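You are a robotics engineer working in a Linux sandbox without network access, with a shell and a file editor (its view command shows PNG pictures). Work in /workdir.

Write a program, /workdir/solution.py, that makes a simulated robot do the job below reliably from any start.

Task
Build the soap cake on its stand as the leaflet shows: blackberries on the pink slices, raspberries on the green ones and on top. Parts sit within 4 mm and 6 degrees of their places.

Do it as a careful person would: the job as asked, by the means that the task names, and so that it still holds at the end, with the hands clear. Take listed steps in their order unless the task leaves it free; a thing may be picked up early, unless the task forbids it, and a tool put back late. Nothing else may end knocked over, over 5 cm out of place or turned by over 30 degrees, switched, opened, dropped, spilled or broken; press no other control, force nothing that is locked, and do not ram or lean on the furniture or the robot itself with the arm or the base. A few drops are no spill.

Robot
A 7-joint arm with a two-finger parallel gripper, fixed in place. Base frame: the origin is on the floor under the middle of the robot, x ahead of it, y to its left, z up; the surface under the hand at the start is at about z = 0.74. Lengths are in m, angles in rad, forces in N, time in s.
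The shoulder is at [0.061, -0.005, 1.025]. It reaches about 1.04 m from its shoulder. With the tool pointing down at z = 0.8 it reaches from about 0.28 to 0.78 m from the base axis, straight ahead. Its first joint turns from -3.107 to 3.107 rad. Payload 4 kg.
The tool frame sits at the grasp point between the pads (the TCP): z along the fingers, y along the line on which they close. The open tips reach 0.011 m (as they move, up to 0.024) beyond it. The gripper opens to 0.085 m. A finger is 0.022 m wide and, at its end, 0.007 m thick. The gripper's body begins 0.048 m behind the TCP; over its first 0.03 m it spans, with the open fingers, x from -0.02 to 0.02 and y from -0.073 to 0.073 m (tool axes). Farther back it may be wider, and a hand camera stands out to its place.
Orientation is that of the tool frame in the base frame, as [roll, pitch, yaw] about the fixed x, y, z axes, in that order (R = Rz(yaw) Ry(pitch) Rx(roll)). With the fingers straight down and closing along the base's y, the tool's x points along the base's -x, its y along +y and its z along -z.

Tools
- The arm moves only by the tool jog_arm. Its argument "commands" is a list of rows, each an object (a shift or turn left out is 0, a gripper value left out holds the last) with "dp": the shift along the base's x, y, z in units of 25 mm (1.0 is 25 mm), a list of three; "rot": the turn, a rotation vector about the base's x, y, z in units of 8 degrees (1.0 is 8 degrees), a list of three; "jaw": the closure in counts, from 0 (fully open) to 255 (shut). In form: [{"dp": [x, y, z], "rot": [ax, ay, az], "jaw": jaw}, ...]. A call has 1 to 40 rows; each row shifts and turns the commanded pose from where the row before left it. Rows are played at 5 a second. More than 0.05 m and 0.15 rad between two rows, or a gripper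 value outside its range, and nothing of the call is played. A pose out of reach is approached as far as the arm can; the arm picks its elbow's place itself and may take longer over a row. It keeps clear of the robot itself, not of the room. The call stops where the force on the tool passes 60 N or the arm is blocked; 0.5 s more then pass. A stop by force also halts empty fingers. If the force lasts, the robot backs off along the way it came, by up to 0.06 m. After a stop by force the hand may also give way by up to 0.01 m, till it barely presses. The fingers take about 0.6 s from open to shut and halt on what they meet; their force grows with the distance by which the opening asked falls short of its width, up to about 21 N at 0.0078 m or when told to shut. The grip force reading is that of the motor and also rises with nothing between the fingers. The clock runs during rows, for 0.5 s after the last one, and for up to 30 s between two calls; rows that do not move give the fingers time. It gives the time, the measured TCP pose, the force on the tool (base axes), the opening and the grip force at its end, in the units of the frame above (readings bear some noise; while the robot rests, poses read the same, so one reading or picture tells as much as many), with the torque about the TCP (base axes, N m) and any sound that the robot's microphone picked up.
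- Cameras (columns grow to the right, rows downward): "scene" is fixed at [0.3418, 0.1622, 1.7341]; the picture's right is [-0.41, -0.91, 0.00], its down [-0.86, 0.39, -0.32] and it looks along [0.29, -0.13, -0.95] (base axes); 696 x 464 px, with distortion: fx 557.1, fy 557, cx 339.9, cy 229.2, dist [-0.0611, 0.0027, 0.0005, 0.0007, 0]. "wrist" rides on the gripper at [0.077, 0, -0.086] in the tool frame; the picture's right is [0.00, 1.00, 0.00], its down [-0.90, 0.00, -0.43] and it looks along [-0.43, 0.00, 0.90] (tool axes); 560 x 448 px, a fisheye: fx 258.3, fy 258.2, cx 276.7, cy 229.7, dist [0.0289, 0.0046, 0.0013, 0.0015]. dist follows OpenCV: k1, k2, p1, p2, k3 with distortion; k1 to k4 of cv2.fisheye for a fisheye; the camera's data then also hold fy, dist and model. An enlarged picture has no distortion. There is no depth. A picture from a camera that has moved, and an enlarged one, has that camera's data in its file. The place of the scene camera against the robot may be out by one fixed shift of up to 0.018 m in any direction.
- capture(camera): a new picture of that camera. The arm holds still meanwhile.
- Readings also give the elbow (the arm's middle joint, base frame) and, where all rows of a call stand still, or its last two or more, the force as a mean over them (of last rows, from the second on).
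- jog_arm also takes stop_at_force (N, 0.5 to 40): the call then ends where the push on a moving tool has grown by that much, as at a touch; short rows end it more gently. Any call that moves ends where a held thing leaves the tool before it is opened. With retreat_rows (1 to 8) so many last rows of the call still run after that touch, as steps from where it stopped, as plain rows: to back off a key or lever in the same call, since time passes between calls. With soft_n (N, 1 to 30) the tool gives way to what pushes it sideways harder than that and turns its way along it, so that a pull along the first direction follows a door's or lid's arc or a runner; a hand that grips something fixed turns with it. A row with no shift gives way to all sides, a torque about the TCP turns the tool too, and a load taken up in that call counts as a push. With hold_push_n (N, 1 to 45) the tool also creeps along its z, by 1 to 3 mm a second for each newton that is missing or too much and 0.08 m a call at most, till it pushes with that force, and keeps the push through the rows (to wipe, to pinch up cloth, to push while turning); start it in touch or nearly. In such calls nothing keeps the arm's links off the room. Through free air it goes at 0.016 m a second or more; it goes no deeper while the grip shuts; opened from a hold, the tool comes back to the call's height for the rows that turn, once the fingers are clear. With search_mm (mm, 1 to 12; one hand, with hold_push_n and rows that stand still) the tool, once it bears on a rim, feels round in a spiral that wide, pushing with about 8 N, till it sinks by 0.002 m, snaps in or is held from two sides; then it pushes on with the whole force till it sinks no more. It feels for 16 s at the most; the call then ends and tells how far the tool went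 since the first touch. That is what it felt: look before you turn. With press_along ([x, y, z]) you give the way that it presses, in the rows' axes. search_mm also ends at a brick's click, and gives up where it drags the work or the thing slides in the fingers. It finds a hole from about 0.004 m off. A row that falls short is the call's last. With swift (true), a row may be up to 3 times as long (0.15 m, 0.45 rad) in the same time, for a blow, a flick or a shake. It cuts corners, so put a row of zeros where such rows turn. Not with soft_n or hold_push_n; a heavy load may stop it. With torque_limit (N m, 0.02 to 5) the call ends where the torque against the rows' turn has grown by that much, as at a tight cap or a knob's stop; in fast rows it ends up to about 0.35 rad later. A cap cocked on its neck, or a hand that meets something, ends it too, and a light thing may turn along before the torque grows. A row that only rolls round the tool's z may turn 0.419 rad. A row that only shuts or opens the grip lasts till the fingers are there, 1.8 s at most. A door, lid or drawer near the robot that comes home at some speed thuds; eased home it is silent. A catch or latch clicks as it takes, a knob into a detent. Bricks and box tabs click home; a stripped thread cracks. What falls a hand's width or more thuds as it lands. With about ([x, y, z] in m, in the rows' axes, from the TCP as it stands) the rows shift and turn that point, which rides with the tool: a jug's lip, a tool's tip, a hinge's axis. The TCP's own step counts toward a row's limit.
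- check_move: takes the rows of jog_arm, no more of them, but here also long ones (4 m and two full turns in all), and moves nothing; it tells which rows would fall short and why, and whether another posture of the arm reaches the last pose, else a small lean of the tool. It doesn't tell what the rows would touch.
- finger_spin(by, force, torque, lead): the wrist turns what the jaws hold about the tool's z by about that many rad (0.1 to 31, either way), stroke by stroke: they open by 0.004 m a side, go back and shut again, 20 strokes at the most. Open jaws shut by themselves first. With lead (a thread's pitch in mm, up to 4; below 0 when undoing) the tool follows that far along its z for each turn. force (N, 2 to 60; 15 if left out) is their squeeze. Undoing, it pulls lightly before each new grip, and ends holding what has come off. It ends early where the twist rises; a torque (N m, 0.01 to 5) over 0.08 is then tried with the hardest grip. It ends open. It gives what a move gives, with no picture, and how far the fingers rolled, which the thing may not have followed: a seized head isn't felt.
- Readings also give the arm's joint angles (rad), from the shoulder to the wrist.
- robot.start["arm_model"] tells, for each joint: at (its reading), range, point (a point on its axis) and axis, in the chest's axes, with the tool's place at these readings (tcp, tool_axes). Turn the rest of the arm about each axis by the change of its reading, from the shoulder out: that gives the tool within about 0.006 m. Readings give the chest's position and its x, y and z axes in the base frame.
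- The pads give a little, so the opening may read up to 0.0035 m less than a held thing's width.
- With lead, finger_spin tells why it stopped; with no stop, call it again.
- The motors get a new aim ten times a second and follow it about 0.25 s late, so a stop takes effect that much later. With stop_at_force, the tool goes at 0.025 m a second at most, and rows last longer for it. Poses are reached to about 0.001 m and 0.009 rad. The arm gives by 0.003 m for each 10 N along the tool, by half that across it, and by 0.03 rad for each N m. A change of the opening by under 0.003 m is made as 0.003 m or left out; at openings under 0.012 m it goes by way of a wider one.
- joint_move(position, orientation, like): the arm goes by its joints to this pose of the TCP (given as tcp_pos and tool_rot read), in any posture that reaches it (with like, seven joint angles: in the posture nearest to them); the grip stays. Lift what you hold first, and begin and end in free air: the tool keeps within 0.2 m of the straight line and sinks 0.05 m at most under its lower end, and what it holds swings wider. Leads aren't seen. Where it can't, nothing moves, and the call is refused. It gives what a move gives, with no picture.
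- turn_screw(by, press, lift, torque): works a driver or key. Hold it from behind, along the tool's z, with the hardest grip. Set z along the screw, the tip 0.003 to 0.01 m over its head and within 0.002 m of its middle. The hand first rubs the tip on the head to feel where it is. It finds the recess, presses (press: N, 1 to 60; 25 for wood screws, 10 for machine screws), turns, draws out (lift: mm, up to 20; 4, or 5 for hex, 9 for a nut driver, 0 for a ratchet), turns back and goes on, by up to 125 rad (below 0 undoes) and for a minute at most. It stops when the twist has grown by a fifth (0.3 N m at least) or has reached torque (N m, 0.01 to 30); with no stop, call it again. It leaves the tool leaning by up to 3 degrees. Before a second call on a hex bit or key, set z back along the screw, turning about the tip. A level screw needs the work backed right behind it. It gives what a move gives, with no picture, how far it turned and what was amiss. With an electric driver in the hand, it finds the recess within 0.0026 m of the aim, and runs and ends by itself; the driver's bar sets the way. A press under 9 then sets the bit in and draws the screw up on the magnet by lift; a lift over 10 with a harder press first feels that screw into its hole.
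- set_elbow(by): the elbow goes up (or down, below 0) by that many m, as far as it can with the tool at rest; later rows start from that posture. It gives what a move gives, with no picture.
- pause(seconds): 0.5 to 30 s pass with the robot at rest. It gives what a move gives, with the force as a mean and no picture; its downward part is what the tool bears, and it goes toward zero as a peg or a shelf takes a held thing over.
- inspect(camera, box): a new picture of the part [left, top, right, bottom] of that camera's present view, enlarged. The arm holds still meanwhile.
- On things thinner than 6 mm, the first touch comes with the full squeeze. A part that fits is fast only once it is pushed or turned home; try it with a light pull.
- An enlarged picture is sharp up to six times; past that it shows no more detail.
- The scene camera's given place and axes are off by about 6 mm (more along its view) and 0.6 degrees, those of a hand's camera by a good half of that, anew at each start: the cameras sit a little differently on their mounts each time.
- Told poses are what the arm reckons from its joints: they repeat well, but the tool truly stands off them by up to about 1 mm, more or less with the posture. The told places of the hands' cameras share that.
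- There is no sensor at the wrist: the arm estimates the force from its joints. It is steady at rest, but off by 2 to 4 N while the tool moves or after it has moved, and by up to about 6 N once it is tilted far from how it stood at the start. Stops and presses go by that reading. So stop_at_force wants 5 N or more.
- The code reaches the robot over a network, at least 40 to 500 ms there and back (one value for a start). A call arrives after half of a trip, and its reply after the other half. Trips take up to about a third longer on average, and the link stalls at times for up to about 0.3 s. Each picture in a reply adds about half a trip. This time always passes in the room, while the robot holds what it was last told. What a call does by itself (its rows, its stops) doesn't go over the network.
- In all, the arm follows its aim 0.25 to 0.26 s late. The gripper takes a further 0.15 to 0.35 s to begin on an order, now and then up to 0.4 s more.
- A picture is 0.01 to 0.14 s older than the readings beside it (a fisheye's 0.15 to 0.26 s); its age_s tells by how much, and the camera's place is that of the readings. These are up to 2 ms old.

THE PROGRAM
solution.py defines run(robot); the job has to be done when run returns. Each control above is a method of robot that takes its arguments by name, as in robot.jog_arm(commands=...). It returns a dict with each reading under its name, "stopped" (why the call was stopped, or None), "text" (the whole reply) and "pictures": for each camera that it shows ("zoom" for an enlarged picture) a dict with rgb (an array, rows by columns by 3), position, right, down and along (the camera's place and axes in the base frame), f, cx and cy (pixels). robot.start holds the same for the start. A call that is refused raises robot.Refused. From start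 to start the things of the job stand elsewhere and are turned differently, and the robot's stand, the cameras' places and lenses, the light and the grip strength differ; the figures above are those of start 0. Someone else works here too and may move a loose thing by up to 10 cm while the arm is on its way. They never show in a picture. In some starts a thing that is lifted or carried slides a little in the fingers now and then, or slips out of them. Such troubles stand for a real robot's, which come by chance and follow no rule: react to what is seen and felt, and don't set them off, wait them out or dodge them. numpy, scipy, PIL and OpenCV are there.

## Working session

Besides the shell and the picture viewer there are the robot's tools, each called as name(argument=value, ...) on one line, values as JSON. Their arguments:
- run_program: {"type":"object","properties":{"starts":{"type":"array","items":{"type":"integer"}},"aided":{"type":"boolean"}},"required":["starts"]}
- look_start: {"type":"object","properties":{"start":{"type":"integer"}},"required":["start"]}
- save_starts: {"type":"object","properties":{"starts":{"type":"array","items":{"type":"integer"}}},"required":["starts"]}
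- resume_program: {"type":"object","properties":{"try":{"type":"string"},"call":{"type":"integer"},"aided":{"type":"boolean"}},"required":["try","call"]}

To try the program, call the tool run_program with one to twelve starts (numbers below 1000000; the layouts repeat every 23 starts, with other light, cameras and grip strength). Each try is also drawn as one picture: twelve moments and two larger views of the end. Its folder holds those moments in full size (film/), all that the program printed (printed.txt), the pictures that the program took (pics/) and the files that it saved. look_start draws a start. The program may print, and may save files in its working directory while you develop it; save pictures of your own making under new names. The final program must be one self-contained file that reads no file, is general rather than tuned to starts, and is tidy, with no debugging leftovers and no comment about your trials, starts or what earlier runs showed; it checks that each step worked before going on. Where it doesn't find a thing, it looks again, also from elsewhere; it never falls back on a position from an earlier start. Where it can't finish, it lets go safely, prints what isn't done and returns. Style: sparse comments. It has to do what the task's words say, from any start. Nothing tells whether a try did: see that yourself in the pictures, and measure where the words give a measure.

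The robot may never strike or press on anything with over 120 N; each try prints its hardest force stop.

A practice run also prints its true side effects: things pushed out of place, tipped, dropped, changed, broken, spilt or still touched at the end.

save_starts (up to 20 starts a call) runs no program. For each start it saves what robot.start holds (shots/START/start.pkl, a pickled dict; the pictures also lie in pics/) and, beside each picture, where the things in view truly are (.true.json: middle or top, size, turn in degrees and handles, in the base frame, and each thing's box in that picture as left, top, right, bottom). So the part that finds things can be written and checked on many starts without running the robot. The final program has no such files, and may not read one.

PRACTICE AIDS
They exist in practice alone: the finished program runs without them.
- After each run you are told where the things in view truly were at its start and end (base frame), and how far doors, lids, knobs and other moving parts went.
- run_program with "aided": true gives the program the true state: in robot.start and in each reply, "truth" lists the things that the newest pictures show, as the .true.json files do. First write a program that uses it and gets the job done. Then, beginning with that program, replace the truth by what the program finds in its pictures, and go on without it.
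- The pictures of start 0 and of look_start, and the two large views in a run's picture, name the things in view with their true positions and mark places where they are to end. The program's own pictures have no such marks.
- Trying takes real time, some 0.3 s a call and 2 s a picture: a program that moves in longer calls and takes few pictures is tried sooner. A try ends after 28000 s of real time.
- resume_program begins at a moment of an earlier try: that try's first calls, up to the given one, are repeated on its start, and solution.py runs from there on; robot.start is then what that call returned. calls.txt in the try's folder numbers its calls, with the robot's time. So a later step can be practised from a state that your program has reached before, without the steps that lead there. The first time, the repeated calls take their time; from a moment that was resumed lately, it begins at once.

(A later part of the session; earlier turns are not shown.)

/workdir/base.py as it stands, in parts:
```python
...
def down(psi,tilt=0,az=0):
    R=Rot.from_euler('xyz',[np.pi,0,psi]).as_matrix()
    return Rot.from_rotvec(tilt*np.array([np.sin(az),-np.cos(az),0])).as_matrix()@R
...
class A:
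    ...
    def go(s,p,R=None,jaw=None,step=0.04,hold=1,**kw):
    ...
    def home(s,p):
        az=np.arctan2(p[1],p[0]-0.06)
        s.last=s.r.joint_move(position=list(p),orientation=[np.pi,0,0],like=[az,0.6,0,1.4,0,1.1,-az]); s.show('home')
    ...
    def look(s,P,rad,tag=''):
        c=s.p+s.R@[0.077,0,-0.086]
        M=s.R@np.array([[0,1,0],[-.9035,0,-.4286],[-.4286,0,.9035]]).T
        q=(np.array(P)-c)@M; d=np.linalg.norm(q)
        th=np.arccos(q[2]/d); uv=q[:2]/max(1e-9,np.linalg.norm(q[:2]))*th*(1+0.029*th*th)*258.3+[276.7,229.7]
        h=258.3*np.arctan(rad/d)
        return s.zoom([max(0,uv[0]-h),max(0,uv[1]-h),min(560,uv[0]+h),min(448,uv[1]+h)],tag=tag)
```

run_program(starts=[0])

```text
start 0: the program ran to its end; ended at 105 s after 94 calls; force stops 0; side effects: none; picture: runs/004_start0/film.png
truly, at the start (base frame, m): cake stand middle [0.55, 0.033, 0.766], turned -98.0 degrees; pink cake slice middle [0.532, 0.317, 0.771], turned 90.0 degrees; soap blackberry middle [0.722, 0.343, 0.754], turned -90.0 degrees; green cake slice middle [0.629, 0.317, 0.771], turned 90.0 degrees; big soap raspberry middle [0.722, 0.243, 0.754], turned -90.0 degrees; pink cake slice middle [0.532, -0.29, 0.771], turned -84.0 degrees; soap blackberry middle [0.722, 0.293, 0.754], turned -90.0 degrees; green cake slice middle [0.618, -0.183, 0.771], turned 96.0 degrees; big soap raspberry middle [0.722, 0.193, 0.754], turned -90.0 degrees; pink cake slice middle [0.629, -0.28, 0.771], turned -84.0 degrees; soap blackberry middle [0.708, -0.147, 0.754], turned -84.0 degrees; green cake slice middle [0.522, -0.193, 0.771], turned 96.0 degrees; big soap raspberry middle [0.719, -0.246, 0.754], turned -84.0 degrees; pink cake slice middle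 [0.629, 0.219, 0.771], turned -90.0 degrees; soap blackberry middle [0.713, -0.197, 0.754], turned -84.0 degrees; green cake slice middle [0.532, 0.219, 0.771], turned -90.0 degrees
truly, at the end (base frame, m): cake stand middle [0.55, 0.033, 0.766], turned -98.0 degrees; pink cake slice middle [0.532, 0.317, 0.771], turned 90.0 degrees; soap blackberry middle [0.722, 0.343, 0.754], turned -90.0 degrees; green cake slice middle [0.629, 0.317, 0.771], turned 90.0 degrees; big soap raspberry middle [0.722, 0.243, 0.754], turned -90.0 degrees; pink cake slice middle [0.532, -0.29, 0.771], turned -84.0 degrees; soap blackberry middle [0.722, 0.293, 0.754], turned -90.0 degrees; green cake slice middle [0.618, -0.183, 0.771], turned 96.0 degrees; big soap raspberry middle [0.722, 0.193, 0.754], turned -90.0 degrees; pink cake slice middle [0.629, -0.28, 0.771], turned -84.0 degrees; soap blackberry middle [0.708, -0.147, 0.754], turned -84.0 degrees; green cake slice middle [0.522, -0.193, 0.771], turned 96.0 degrees; big soap raspberry middle [0.719, -0.246, 0.754], turned -84.0 degrees; pink cake slice middle [0.629, 0.219, 0.771], turned -90.0 degrees; soap blackberry middle [0.713, -0.197, 0.754], turned -84.0 degrees; green cake slice middle [0.532, 0.219, 0.771], turned -90.0 degrees
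7, -0.579, 1.517, 0.386, 1.086, -0.365] [0.0, 0.0, 0.5] 0.0551 0.0
rows [0.5563, 0.0353, 0.8994] [-3.136, 0.016, 0.019] None t 70.1 [-0.281, 0.67, -0.579, 1.517, 0.386, 1.086, -0.365] [-0.1, 0.0, 0.5] 0.0452 0.0
rows [0.5563, 0.0353, 0.8994] [-3.136, 0.016, 0.019] None t 71.4 [-0.281, 0.67, -0.579, 1.517, 0.386, 1.086, -0.365] [-0.2, 0.1, 0.6] 0.0351 0.1
rows [0.5563, 0.0353, 0.8994] [-3.136, 0.016, 0.019] None t 72.8 [-0.281, 0.67, -0.579, 1.517, 0.386, 1.086, -0.365] [-0.2, 0.1, 0.4] 0.0252 0.0
rows [0.5562, 0.0353, 0.8994] [-3.136, 0.016, 0.019] None t 74.1 [-0.281, 0.67, -0.579, 1.517, 0.386, 1.086, -0.365] [-0.2, 0.0, 0.5] 0.0151 0.2
rows [0.5562, 0.0353, 0.8994] [-3.136, 0.016, 0.019] None t 75.4 [-0.281, 0.67, -0.579, 1.517, 0.386, 1.086, -0.365] [-0.1, 0.0, 0.4] 0.0041 0.1
rows [0.5562, 0.0353, 0.8994] [-3.136, 0.016, 0.019] None t 76.8 [-0.281, 0.67, -0.579, 1.517, 0.386, 1.086, -0.365] [-0.3, 0.0, 0.5] 0.0 16.8
rows [0.5562, 0.0353, 0.8994] [-3.136, 0.016, 0.019] None t 78.5 [-0.281, 0.67, -0.579, 1.517, 0.386, 1.086, -0.365] [0.1, -0.1, 0.5] 0.0853 0.1
go [0.532 0.219 0.855] err [-0.2 -0.6  0. ] [-0.0056 -0.003  -0.    ] None t 80.5 [0.129, 0.756, -0.529, 1.504, 0.431, 0.998, -0.777] [-1.5, -0.2, 0.8] 0.0853
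go [0.532 0.219 0.855] err [ 0.1 -0.9 -0.1] [ 0.005   0.0036 -0.001 ] None t 83.9 [-0.054, 0.883, -0.901, 1.494, 0.73, 1.124, 0.579] [-1.8, -0.2, 0.4] 0.0853
go [0.532 0.219 0.855] err [ 0.  -0.5  0.4] [ 0.0033 -0.0101 -0.003 ] None t 86.8 [-0.145, 1.018, -1.178, 1.503, 0.97, 1.269, 1.744] [-1.9, 0.2, -1.1] 0.0853
go [0.532 0.219 0.855] err [0.  0.4 0. ] [0.0024 0.0008 0.001 ] None t 90.3 [-0.017, 0.852, -0.826, 1.494, 0.67, 1.093, 0.251] [-1.2, -1.8, 0.7] 0.0853
go [0.532 0.219 0.855] err [-0.2 -0.3  0.6] [ 0.0011 -0.004   0.001 ] None t 94.3 [0.239, 0.714, -0.325, 1.511, 0.26, 0.956, -1.44] [0.2, -0.1, 0.1] 0.0853
go [0.532 0.219 0.855] err [-0.3 -0.3 -0.8] [ 0.0016 -0.002   0.001 ] None t 96.8 [0.393, 0.688, -0.063, 1.52, 0.049, 0.932, -2.271] [-0.7, 0.0, 0.7] 0.0853
go [0.5704 0.2189 0.8452] err [0.8 0.8 0.9] [-0.0022  0.001  -0.    ] None t 100.5 [0.195, 1.222, -0.517, 0.6, 0.26, 1.834, -0.494] [-1.1, 0.0, 2.6] 0.0853
go [0.532  0.2642 0.841 ] err [ 0.4 -0.9  0.8] [-0.0036  0.0004  0.0039] None t 102.7 [0.637, 1.065, -0.276, 0.983, 0.634, 1.614, -0.965] [-1.1, -0.8, 0.0] 0.0853
go [0.55  0.033 0.92 ] err [-0.2  0.   0.1] [ 0.0056 -0.001   0.    ] None t 105.1 [-0.269, 0.609, -0.538, 1.531, 0.332, 1.093, -0.344] [0.4, -0.5, -0.9] 0.0853
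```

```bash
cd /workdir; cut -c1-200 runs/004_start0/printed.txt | head -52; python3 - <<'EOF'
import pickle
from PIL import Image
L=pickle.load(open('runs/004_start0/log.pkl','rb'))
import numpy as np, cv2
def sheet(ims,out,cols,s=1):
    ims=[cv2.resize(i,None,fx=s,fy=s,interpolation=cv2.INTER_AREA) for i in ims]
    h=max(i.shape[0] for i in ims);w=max(i.shape[1] for i in ims)
    M=np.zeros((h*((len(ims)+cols-1)//cols),w*cols,3),np.uint8)
    for k,i in enumerate(ims): M[h*(k//cols):h*(k//cols)+i.shape[0],w*(k%cols):w*(k%cols)+i.shape[1]]=i
    Image.fromarray(M).save(out)
sheet([l['pic']['rgb'] for l in L if l['tag']=='stand'],'tmp/a.png',4,0.7)
sheet([l['pic']['rgb'] for l in L if l['tag']=='slice']+[l['pic']['rgb'] for l in L if l['tag']=='fing'][::3],'tmp/b.png',4,0.7)
EOF
```

```text
home [0.5497, 0.0326, 1.02] [-3.137, 0.002, -0.003] None t 7.9 [0.052, 0.457, -0.014, 1.349, 0.002, 1.337, -0.07] [-0.8, -1.1, 0.7] 0.0853 0.1
go [0.53  0.033 0.9  ] err [-0.2  0.5  0. ] [-0.0056 -0.      0.002 ] None t 9.6 [0.061, 0.531, -0.014, 1.644, 0.016, 0.967, -0.082] [-1.2, -0.2, 0.2] 0.0853
go [0.5447 0.0137 0.9   ] err [ 0.4 -0.7 -0.2] [ 0.0019 -0.0043  0.004 ] None t 12.5 [-0.201, 0.586, -0.351, 1.59, 0.225, 1.002, 1.087] [0.4, -1.7, 0.4] 0.0853
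go [0.5671 0.0227 0.9   ] err [ 0.7  0.9 -0.2] [-0.0082 -0.0009 -0.001 ] None t 15.4 [-0.337, 0.707, -0.67, 1.491, 0.476, 1.112, 2.169] [-0.8, -1.2, -0.6] 0.0853
go [0.5392 0.0162 0.98  ] err [-0.9  0.1  0.2] [-0.0003 -0.0041  0.002 ] None t 18.8 [-0.171, 0.476, -0.314, 1.478, 0.154, 1.208, 0.836] [-0.8, -0.7, -1.1] 0.0853
go [0.5447 0.0523 0.9   ] err [ 0.8 -0.5  0. ] [ 0.0048 -0.0024 -0.007 ] None t 23.1 [0.262, 0.564, 0.25, 1.595, -0.162, 1.0, -1.269] [-1.4, -0.8, -0.5] 0.0853
go [0.5671 0.0433 0.9   ] err [-0.2  0.8  0.6] [-0.0015  0.0014  0.004 ] None t 26.1 [0.436, 0.649, 0.586, 1.52, -0.386, 1.091, -2.36] [-0.9, -0.4, -0.2] 0.0853
go [0.4733 0.033  0.8979] err [ 1.3 -0.9  1. ] [-0.0014 -0.007   0.0043] None t 30.8 [0.08, 0.239, -0.037, 2.29, 0.356, 0.171, -0.447] [-1.9, -1.1, -0.7] 0.0853
go [ 0.53   -0.0221  0.8859] err [-0.6  0.4 -0. ] [ 0.0006  0.0024 -0.0019] None t 33.0 [-0.724, 0.757, -0.628, 1.588, -0.086, 1.018, 0.262] [0.0, -1.5, 0.3] 0.0853
go [0.53   0.0881 0.8859] err [ 0.4 -0.2 -0.3] [-0.0026  0.0074 -0.0051] None t 35.5 [0.38, 0.723, -0.138, 1.485, 0.553, 1.26, -0.759] [-0.2, -1.9, -0.6] 0.0853
go [0.5764 0.0329 0.8987] err [ 0.6 -0.  -0. ] [-0.0021 -0.002   0.0007] None t 37.5 [-0.073, 0.955, -0.319, 0.93, 0.195, 1.682, -0.185] [-0.1, 0.7, 0.8] 0.0853
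go [0.55  0.033 0.9  ] err [-0.7  0.   0. ] [-0.0016 -0.002   0.002 ] None t 39.0 [-0.288, 0.646, -0.579, 1.56, 0.391, 1.052, -0.393] [-1.6, 0.1, 0.8] 0.0853
rows [0.5495, 0.0331, 0.8997] [3.14, 0.0, 0.002] None t 39.8 [-0.288, 0.646, -0.578, 1.559, 0.391, 1.054, -0.393] [-1.4, -0.2, 0.8] 0.0853 0.1
rows [0.5495, 0.0331, 0.8997] [3.14, 0.0, 0.002] None t 40.6 [-0.288, 0.646, -0.578, 1.559, 0.391, 1.054, -0.393] [-1.5, 0.0, 0.8] 0.0853 0.1
rows [0.5507, 0.0329, 0.8998] [3.14, 0.0, 0.002] None t 41.4 [-0.288, 0.648, -0.578, 1.555, 0.391, 1.056, -0.391] [-1.5, 0.2, 0.5] 0.0853 0.0
rows [0.5506, 0.033, 0.8998] [3.14, 0.0, 0.002] None t 42.2 [-0.288, 0.648, -0.578, 1.555, 0.391, 1.054, -0.391] [-1.6, 0.2, 0.7] 0.0853 0.0
rows [0.5506, 0.033, 0.8999] [3.14, 0.0, 0.002] None t 43.0 [-0.288, 0.648, -0.578, 1.555, 0.391, 1.054, -0.391] [-1.4, 0.4, 0.6] 0.0853 0.1
rows [0.5521, 0.0335, 0.8996] [3.14, 0.0, 0.002] None t 43.8 [-0.284, 0.651, -0.576, 1.55, 0.391, 1.058, -0.391] [-1.9, 0.2, -0.8] 0.0853 0.1
rows [0.552, 0.0334, 0.8997] [3.14, 0.0, 0.002] None t 44.6 [-0.284, 0.651, -0.578, 1.552, 0.391, 1.058, -0.391] [-1.8, 0.0, -0.5] 0.0853 0.0
rows [0.552, 0.0334, 0.8997] [3.14, 0.0, 0.002] None t 45.3 [-0.284, 0.651, -0.578, 1.552, 0.391, 1.058, -0.391] [-1.7, 0.2, -0.5] 0.0853 0.0
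rows [0.552, 0.0334, 0.8996] [3.14, 0.0, 0.002] None t 46.1 [-0.284, 0.651, -0.578, 1.552, 0.391, 1.058, -0.391] [-1.7, 0.1, -0.8] 0.0853 0.1
rows [0.552, 0.0334, 0.8996] [3.14, 0.0, 0.002] None t 46.9 [-0.284, 0.651, -0.578, 1.552, 0.391, 1.058, -0.391] [-1.8, 0.0, -0.6] 0.0853 0.1
rows [0.5522, 0.0317, 0.8997] [3.14, 0.0, 0.002] None t 47.7 [-0.288, 0.651, -0.576, 1.55, 0.391, 1.058, -0.387] [-1.1, -0.9, -0.8] 0.0853 0.1
rows [0.5521, 0.0319, 0.8996] [3.14, 0.0, 0.002] None t 48.5 [-0.288, 0.651, -0.576, 1.55, 0.391, 1.058, -0.387] [-1.2, -0.8, -0.7] 0.0853 0.1
rows [0.5521, 0.0319, 0.8997] [3.14, 0.0, 0.002] None t 49.3 [-0.288, 0.651, -0.576, 1.55, 0.391, 1.058, -0.387] [-1.2, -0.8, -0.7] 0.0853 0.0
rows [0.5519, 0.0309, 0.8997] [3.14, 0.0, 0.002] None t 50.1 [-0.29, 0.651, -0.576, 1.552, 0.391, 1.058, -0.386] [-1.2, 0.1, -0.8] 0.0853 0.1
rows [0.552, 0.031, 0.8998] [3.14, 0.0, 0.002] None t 50.9 [-0.29, 0.651, -0.576, 1.552, 0.391, 1.058, -0.386] [-1.4, 0.0, -0.9] 0.0853 0.1
rows [0.5519, 0.031, 0.8998] [3.14, 0.0, 0.002] None t 51.6 [-0.29, 0.651, -0.576, 1.552, 0.391, 1.058, -0.386] [-1.4, 0.2, -1.0] 0.0853 0.0
rows [0.5529, 0.0307, 0.9] [3.14, 0.0, 0.002] None t 52.4 [-0.29, 0.653, -0.576, 1.548, 0.391, 1.059, -0.386] [-2.3, -0.4, -0.1] 0.0853 0.1
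rows [0.5542, 0.0311, 0.8998] [3.14, 0.0, 0.002] None t 53.2 [-0.286, 0.654, -0.574, 1.543, 0.391, 1.061, -0.386] [-2.6, -0.3, 0.3] 0.0853 0.1
rows [0.5551, 0.0306, 0.8995] [3.14, 0.0, 0.002] None t 54.0 [-0.286, 0.656, -0.574, 1.539, 0.391, 1.063, -0.384] [-1.6, 0.5, 0.7] 0.0853 0.1
rows [0.5559, 0.0304, 0.8995] [3.14, 0.0, 0.002] None t 54.8 [-0.286, 0.658, -0.574, 1.536, 0.391, 1.063, -0.382] [-1.4, -0.3, 0.2] 0.0853 0.1
rows [0.5556, 0.0321, 0.8993] [3.14, 0.0, 0.002] None t 55.6 [-0.283, 0.658, -0.574, 1.538, 0.391, 1.063, -0.386] [0.1, 0.7, 0.8] 0.0853 0.2
rows [0.556, 0.0329, 0.8996] [3.14, 0.0, 0.002] None t 56.4 [-0.281, 0.658, -0.572, 1.536, 0.391, 1.065, -0.387] [-0.6, -0.3, 0.9] 0.0853 0.1
rows [0.5564, 0.0339, 0.8994] [3.14, 0.0, 0.002] None t 57.1 [-0.278, 0.66, -0.572, 1.534, 0.391, 1.065, -0.389] [-0.8, -1.0, 0.3] 0.0853 0.0
rows [0.5561, 0.0355, 0.8994] [3.14, 0.0, 0.002] None t 57.9 [-0.276, 0.66, -0.572, 1.536, 0.391, 1.063, -0.393] [0.2, -0.6, 0.2] 0.0853 0.0
rows [0.5561, 0.0354, 0.8995] [3.14, 0.0, 0.002] None t 58.7 [-0.276, 0.658, -0.572, 1.536, 0.391, 1.063, -0.391] [0.4, -0.5, 0.1] 0.0853 0.1
rows [0.5561, 0.0353, 0.8996] [3.14, 0.0, 0.011] None t 59.5 [-0.278, 0.66, -0.574, 1.536, 0.393, 1.065, -0.384] [0.2, -0.4, 0.0] 0.0853 0.1
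rows [0.5561, 0.0353, 0.8994] [3.14, 0.0, 0.011] None t 60.3 [-0.278, 0.66, -0.574, 1.536, 0.393, 1.065, -0.384] [0.1, -0.5, -0.2] 0.0853 0.1
rows [0.5561, 0.0354, 0.8996] [3.14, 0.0, 0.019] None t 61.1 [-0.278, 0.66, -0.578, 1.536, 0.394, 1.065, -0.375] [-0.4, -0.5, 1.0] 0.0853 0.0
rows [0.5561, 0.0354, 0.8994] [3.14, 0.0, 0.019] None t 61.9 [-0.278, 0.66, -0.578, 1.536, 0.394, 1.065, -0.377] [-0.5, -0.5, 1.1] 0.0853 0.1
rows [0.5561, 0.0353, 0.8994] [3.14, 0.0, 0.019] None t 62.6 [-0.278, 0.66, -0.578, 1.536, 0.394, 1.065, -0.377] [-0.5, -0.4, 1.0] 0.0853 0.0
rows [0.5562, 0.0353, 0.8995] [-3.14, 0.008, 0.019] None t 63.4 [-0.279, 0.665, -0.578, 1.525, 0.389, 1.075, -0.37] [0.7, 0.1, 1.8] 0.0853 0.0
rows [0.5562, 0.0353, 0.8994] [-3.14, 0.008, 0.019] None t 64.2 [-0.279, 0.665, -0.578, 1.525, 0.389, 1.075, -0.372] [0.5, 0.1, 1.7] 0.0853 0.1
rows [0.5562, 0.0353, 0.8995] [-3.14, 0.008, 0.019] None t 65.0 [-0.279, 0.665, -0.578, 1.525, 0.389, 1.075, -0.372] [0.9, 0.0, 1.7] 0.0853 0.0
rows [0.5563, 0.0353, 0.8994] [-3.136, 0.016, 0.019] None t 66.3 [-0.281, 0.67, -0.579, 1.517, 0.386, 1.086, -0.365] [-0.1, 0.1, 0.6] 0.0751 0.2
rows [0.5563, 0.0353, 0.8994] [-3.136, 0.016, 0.019] None t 67.7 [-0.281, 0.67, -0.579, 1.517, 0.386, 1.086, -0.365] [0.0, 0.1, 0.6] 0.0653 0.0
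rows [0.5563, 0.0353, 0.8994] [-3.136, 0.016, 0.019] None t 68.8 [-0.281, 0.67, -0.579, 1.517, 0.386, 1.086, -0.365] [0.0, 0.0, 0.5] 0.0551 0.0
rows [0.5563, 0.0353, 0.8994] [-3.136, 0.016, 0.019] None t 70.1 [-0.281, 0.67, -0.579, 1.517, 0.386, 1.086, -0.365] [-0.1, 0.0, 0.5] 0.0452 0.0
rows [0.5563, 0.0353, 0.8994] [-3.136, 0.016, 0.019] None t 71.4 [-0.281, 0.67, -0.579, 1.517, 0.386, 1.086, -0.365] [-0.2, 0.1, 0.6] 0.0351 0.1
rows [0.5563, 0.0353, 0.8994] [-3.136, 0.016, 0.019] None t 72.8 [-0.281, 0.67, -0.579, 1.517, 0.386, 1.086, -0.365] [-0.2, 0.1, 0.4] 0.0252 0.0
rows [0.5562, 0.0353, 0.8994] [-3.136, 0.016, 0.019] None t 74.1 [-0.281, 0.67, -0.579, 1.517, 0.386, 1.086, -0.365] [-0.2, 0.0, 0.5] 0.0151 0.2
```

View /workdir/tmp/a.png

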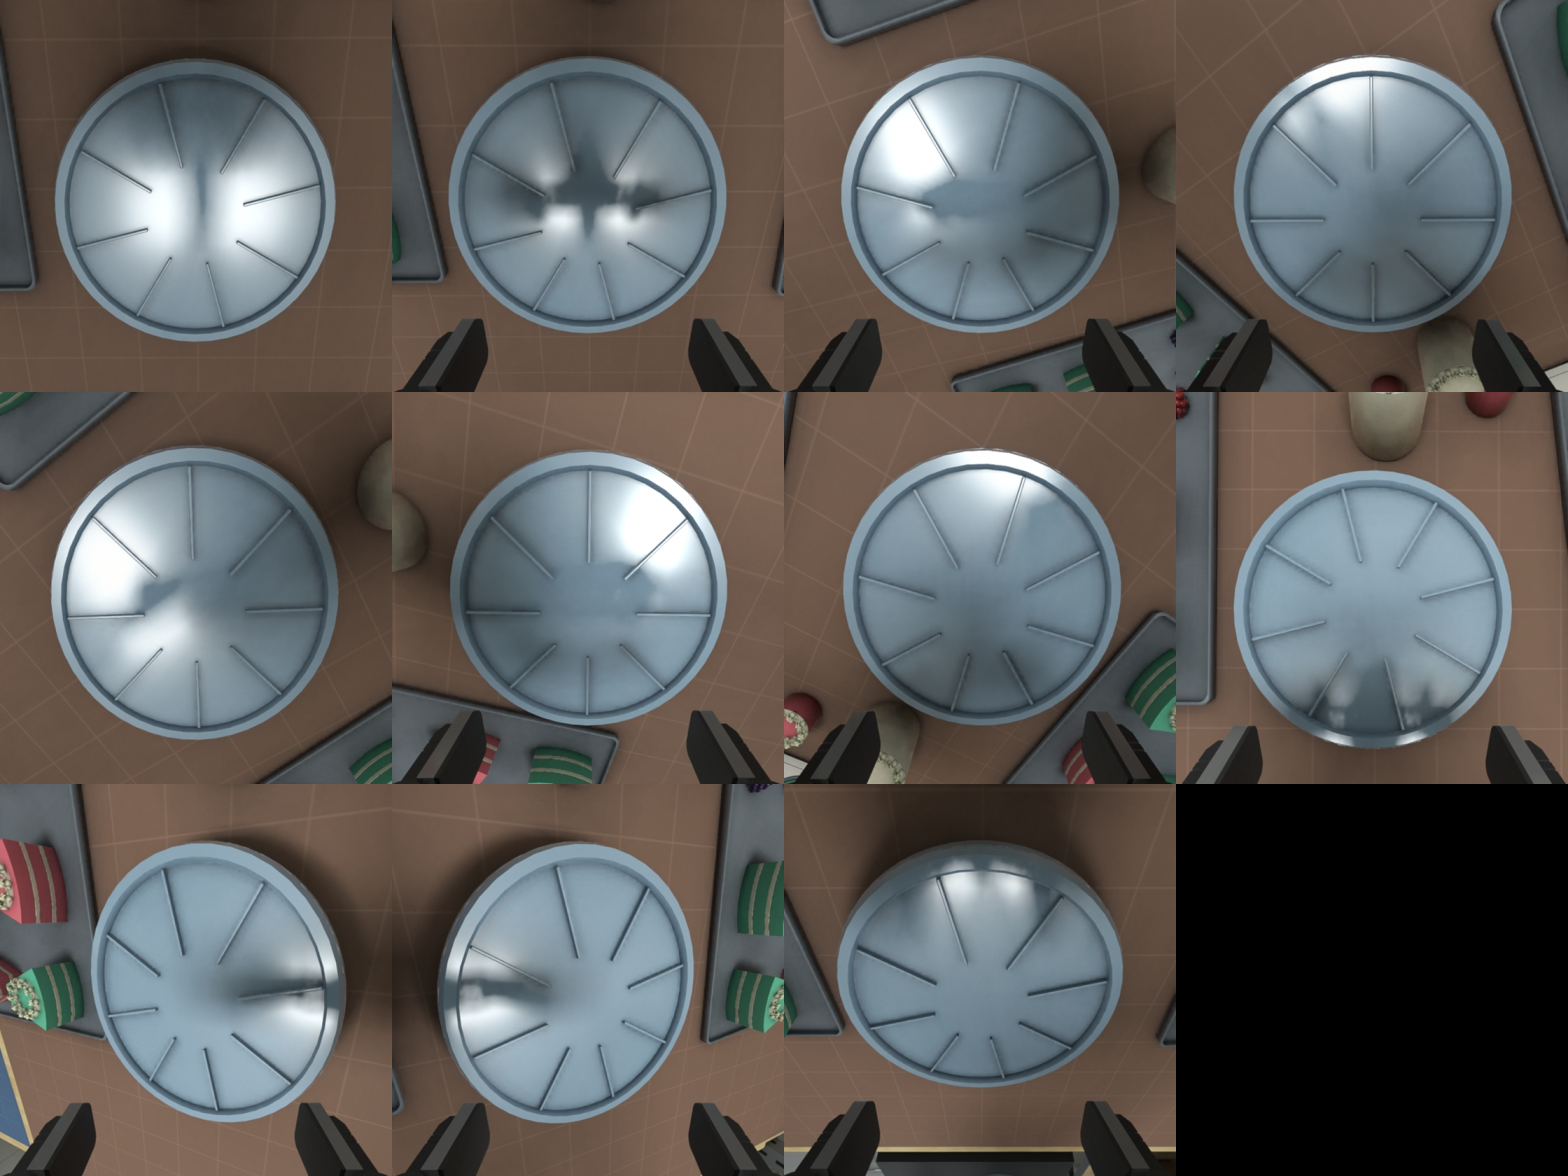

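View /workdir/tmp/b.png

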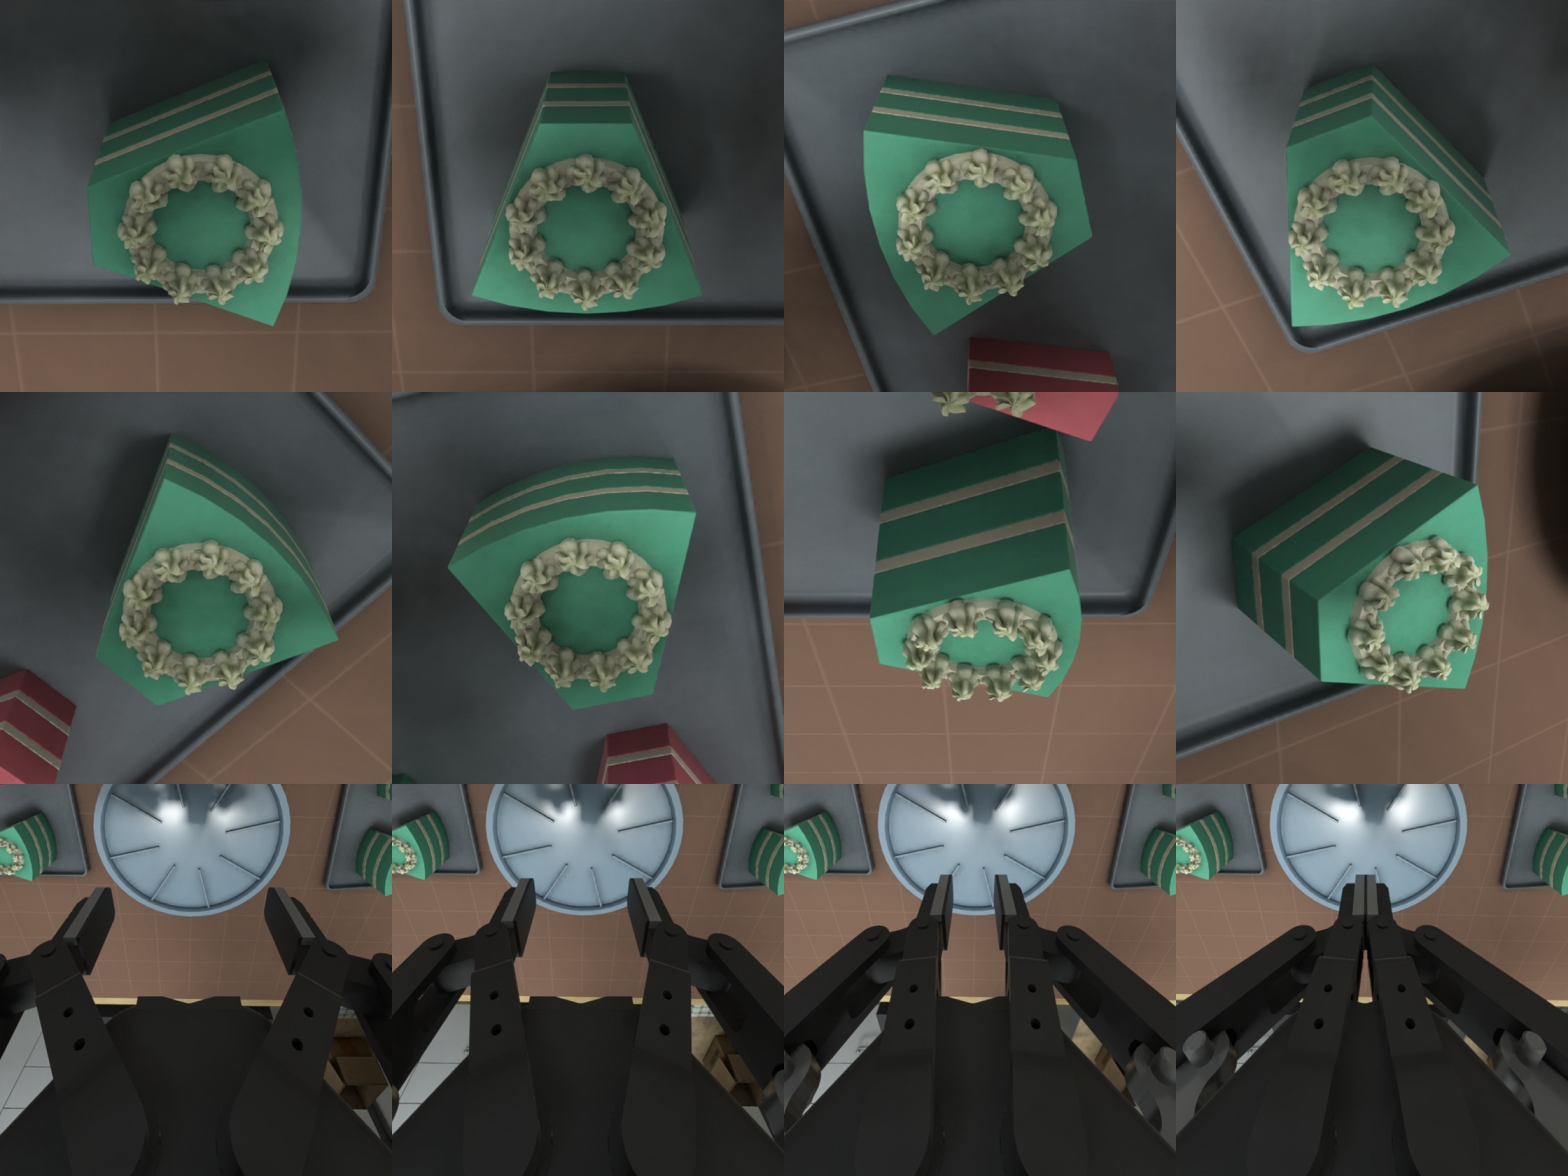

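```bash
cd /workdir; cat > util.py <<'EOF'
import numpy as np, cv2
from PIL import Image
def sheet(ims,out,cols,s=1):
    ims=[cv2.resize(i,None,fx=s,fy=s,interpolation=cv2.INTER_AREA if s<1 else cv2.INTER_CUBIC) for i in ims]
    h=max(i.shape[0] for i in ims);w=max(i.shape[1] for i in ims)
    M=np.zeros((h*((len(ims)+cols-1)//cols),w*cols,3),np.uint8)
    for k,i in enumerate(ims): M[h*(k//cols):h*(k//cols)+i.shape[0],w*(k%cols):w*(k%cols)+i.shape[1]]=i
    Image.fromarray(M).save(out)
EOF
cat base.py > solution.py; cat >> solution.py <<'EOF'
def run(robot):
    a=A(robot)
    S=np.array([0.55,0.033,0.785])
    a.home([0.55,0.033,1.02])
    for psi,t,az in [(0,0.3,3.14),(1.57,0,0),(-1.57,0,0),(0,0.7,1.57)]:
        R=down(psi,t,az)
        P=S+[-0.06,0,0] if psi==0 and t<0.5 else S+[0,0.06,0] if psi>0 else S+[0,-0.06,0]
        a.go(P-R[:,2]*0.07,R); a.look(P,0.045,'rim')
    a.go([0.55,0.033,0.92],down(0))
    P=np.array([0.702,0.04,0.785])
    for psi,t,az in [(1.57,0.1,0),(2.7,0.1,0),(1.57,0.5,-1.57),(-1.57,0.1,0),(-2.7,0.1,0)]:
        R=down(psi,t,az)
        a.go(P-R[:,2]*0.10,R); a.look(P,0.06,'core'); a.look([0.712,-0.032,0.76],0.04,'tier'); a.look([0.755,0.03,0.75],0.03,'top')
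    a.go([0.6,0.033,0.92],down(0))
    P=np.array([0.708,-0.147,0.754])
    for psi,t,az in [(0,0.1,0),(1.57,0.1,0),(-1.57,0.1,0),(-2.7,0.5,0)]:
        R=down(psi,t,az)
        a.go(P-R[:,2]*0.10,R); a.look(P,0.03,'berry'); a.look([0.719, -0.246, 0.754],0.03,'berry')
    a.go([0.55,0.033,0.95],down(0))
    pickle.dump(a.log,open('log.pkl','wb'))
EOF
```

```text
(no output)
```

run_program(starts=[0])

```text
start 0: the program ran to its end; ended at 63 s after 44 calls; force stops 0; side effects: none; picture: runs/005_start0/film.png
truly, at the start (base frame, m): cake stand middle [0.55, 0.033, 0.766], turned -98.0 degrees; pink cake slice middle [0.532, 0.317, 0.771], turned 90.0 degrees; soap blackberry middle [0.722, 0.343, 0.754], turned -90.0 degrees; green cake slice middle [0.629, 0.317, 0.771], turned 90.0 degrees; big soap raspberry middle [0.722, 0.243, 0.754], turned -90.0 degrees; pink cake slice middle [0.532, -0.29, 0.771], turned -84.0 degrees; soap blackberry middle [0.722, 0.293, 0.754], turned -90.0 degrees; green cake slice middle [0.618, -0.183, 0.771], turned 96.0 degrees; big soap raspberry middle [0.722, 0.193, 0.754], turned -90.0 degrees; pink cake slice middle [0.629, -0.28, 0.771], turned -84.0 degrees; soap blackberry middle [0.708, -0.147, 0.754], turned -84.0 degrees; green cake slice middle [0.522, -0.193, 0.771], turned 96.0 degrees; big soap raspberry middle [0.719, -0.246, 0.754], turned -84.0 degrees; pink cake slice middle [0.629, 0.219, 0.771], turned -90.0 degrees; soap blackberry middle [0.713, -0.197, 0.754], turned -84.0 degrees; green cake slice middle [0.532, 0.219, 0.771], turned -90.0 degrees
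truly, at the end (base frame, m): cake stand middle [0.55, 0.033, 0.766], turned -98.0 degrees; pink cake slice middle [0.532, 0.317, 0.771], turned 90.0 degrees; soap blackberry middle [0.722, 0.343, 0.754], turned -90.0 degrees; green cake slice middle [0.629, 0.317, 0.771], turned 90.0 degrees; big soap raspberry middle [0.722, 0.243, 0.754], turned -90.0 degrees; pink cake slice middle [0.532, -0.29, 0.771], turned -84.0 degrees; soap blackberry middle [0.722, 0.293, 0.754], turned -90.0 degrees; green cake slice middle [0.618, -0.183, 0.771], turned 96.0 degrees; big soap raspberry middle [0.722, 0.193, 0.754], turned -90.0 degrees; pink cake slice middle [0.629, -0.28, 0.771], turned -84.0 degrees; soap blackberry middle [0.708, -0.147, 0.754], turned -84.0 degrees; green cake slice middle [0.522, -0.193, 0.771], turned 96.0 degrees; big soap raspberry middle [0.719, -0.246, 0.754], turned -84.0 degrees; pink cake slice middle [0.629, 0.219, 0.771], turned -90.0 degrees; soap blackberry middle [0.713, -0.197, 0.754], turned -84.0 degrees; green cake slice middle [0.532, 0.219, 0.771], turned -90.0 degrees
 0.752, -0.017, 1.443, -0.01, 1.243, -0.054] [-0.7, -0.2, 1.6] 0.0853
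go [0.55  0.093 0.855] err [-0.8 -0.3 -0.9] [-0.004  -0.0016 -0.003 ] None t 13.0 [-0.072, 0.693, -0.422, 1.593, 0.339, 0.929, 1.098] [-1.0, 0.1, -0.2] 0.0853
go [ 0.55  -0.027  0.855] err [-0.1  0.7 -0.3] [-0.003  -0.0056 -0.001 ] None t 18.7 [0.213, 0.649, 0.421, 1.648, -0.314, 0.908, -1.244] [-1.0, -0.4, 0.4] 0.0853
go [ 0.55   -0.0721  0.8385] err [ 0.1 -0.7  0.2] [-0.0024 -0.0065  0.0022] None t 22.2 [-0.691, 0.929, -0.335, 1.412, -0.387, 1.18, 0.661] [-1.3, -0.7, 0.5] 0.0853
go [0.55  0.033 0.92 ] err [-0.1  1.1  1.4] [-0.0016 -0.007  -0.007 ] None t 24.1 [0.033, 0.541, -0.052, 1.546, 0.033, 1.049, -0.103] [-2.7, -1.0, 0.0] 0.0853
go [0.692  0.04   0.8845] err [-0.6 -0.1 -1.2] [-0.0091  0.0004  0.004 ] None t 27.4 [-0.115, 0.871, -0.403, 1.112, 0.363, 1.126, 1.292] [-0.6, -1.0, 0.5] 0.0853
go [0.692  0.04   0.8845] err [ 0.2 -0.3 -0.7] [ 0.0016  0.0063 -0.0052] None t 30.5 [-0.215, 0.927, -0.648, 1.096, 0.564, 1.187, 2.304] [-0.5, -0.7, -0.4] 0.0853
go [0.702  0.0879 0.8728] err [-0.1  0.6  0. ] [-0.004   0.0022 -0.001 ] None t 33.5 [0.307, 1.122, -0.164, 0.663, 0.609, 1.58, 1.114] [-1.0, -2.0, -0.7] 0.0853
go [0.692  0.04   0.8845] err [ 3.  11.5 -2.8] [ 0.0358 -0.1908 -0.7588] None t 38.6 [-0.391, 1.197, -1.421, 1.297, 1.436, 1.452, 3.058] [-1.4, -1.3, -0.5] 0.0853
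go [0.692  0.04   0.8845] err [0.1 0.9 0.2] [0.0006 0.004  0.0033] None t 40.4 [-0.389, 1.223, -1.429, 1.087, 1.258, 1.534, 2.906] [-0.8, -0.3, -0.8] 0.0853
go [0.6   0.033 0.92 ] err [ 84.9   7.1 -32.2] [ 0.1351 -0.0259 -2.4725] None t 42.1 [-0.389, 1.429, -1.861, 1.133, 1.623, 1.806, 3.06] [-0.2, -0.2, 0.2] 0.0853
go [ 0.698  -0.147   0.8535] err [-13.7 186.4  33.9] [ 0.2591  0.0154 -2.4645] None t 42.9 [-0.391, 1.429, -1.859, 1.136, 1.623, 1.805, 3.056] [-1.5, -0.1, 0.5] 0.0853
go [ 0.698  -0.147   0.8535] err [ 0.7  0.8 -0.2] [ 0.0049 -0.0006 -0.003 ] None t 47.1 [-0.646, 1.45, -1.773, 1.014, 1.606, 1.71, 1.194] [-1.5, 0.3, -0.6] 0.0853
go [ 0.698  -0.147   0.8535] err [1.  1.2 0.7] [-0.0049  0.0004  0.006 ] None t 52.8 [-0.639, 1.445, -1.766, 1.012, 1.609, 1.712, -1.941] [0.0, 0.1, -0.3] 0.0853
go [ 0.6601 -0.147   0.8418] err [-0.4  0.6 -0.3] [ 0.0017 -0.0055  0.001 ] None t 58.4 [-0.478, 0.709, -0.246, 1.731, 0.002, 0.236, -2.37] [-3.3, -2.0, -1.2] 0.0853
go [0.55  0.033 0.95 ] err [ 0.1 -0.1 -0.2] [-0.0036 -0.003   0.003 ] None t 63.4 [-0.501, 0.74, -1.042, 1.473, 0.654, 1.302, -0.597] [-1.6, -0.2, 0.0] 0.0853
```

```bash
cd /workdir; python3 - <<'EOF'
import pickle
from util import *
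L=pickle.load(open('runs/005_start0/log.pkl','rb'))
sheet([l['pic']['rgb'] for l in L if l['tag']=='rim'],'tmp/a.png',2,1.2)
sheet([l['pic']['rgb'] for t in ('core','tier','top') for l in L if l['tag']==t]+[l['pic']['rgb'] for l in L if l['tag']=='berry'][3:],'tmp/b.png',5,0.65)
EOF
```

```text
(no output)
```

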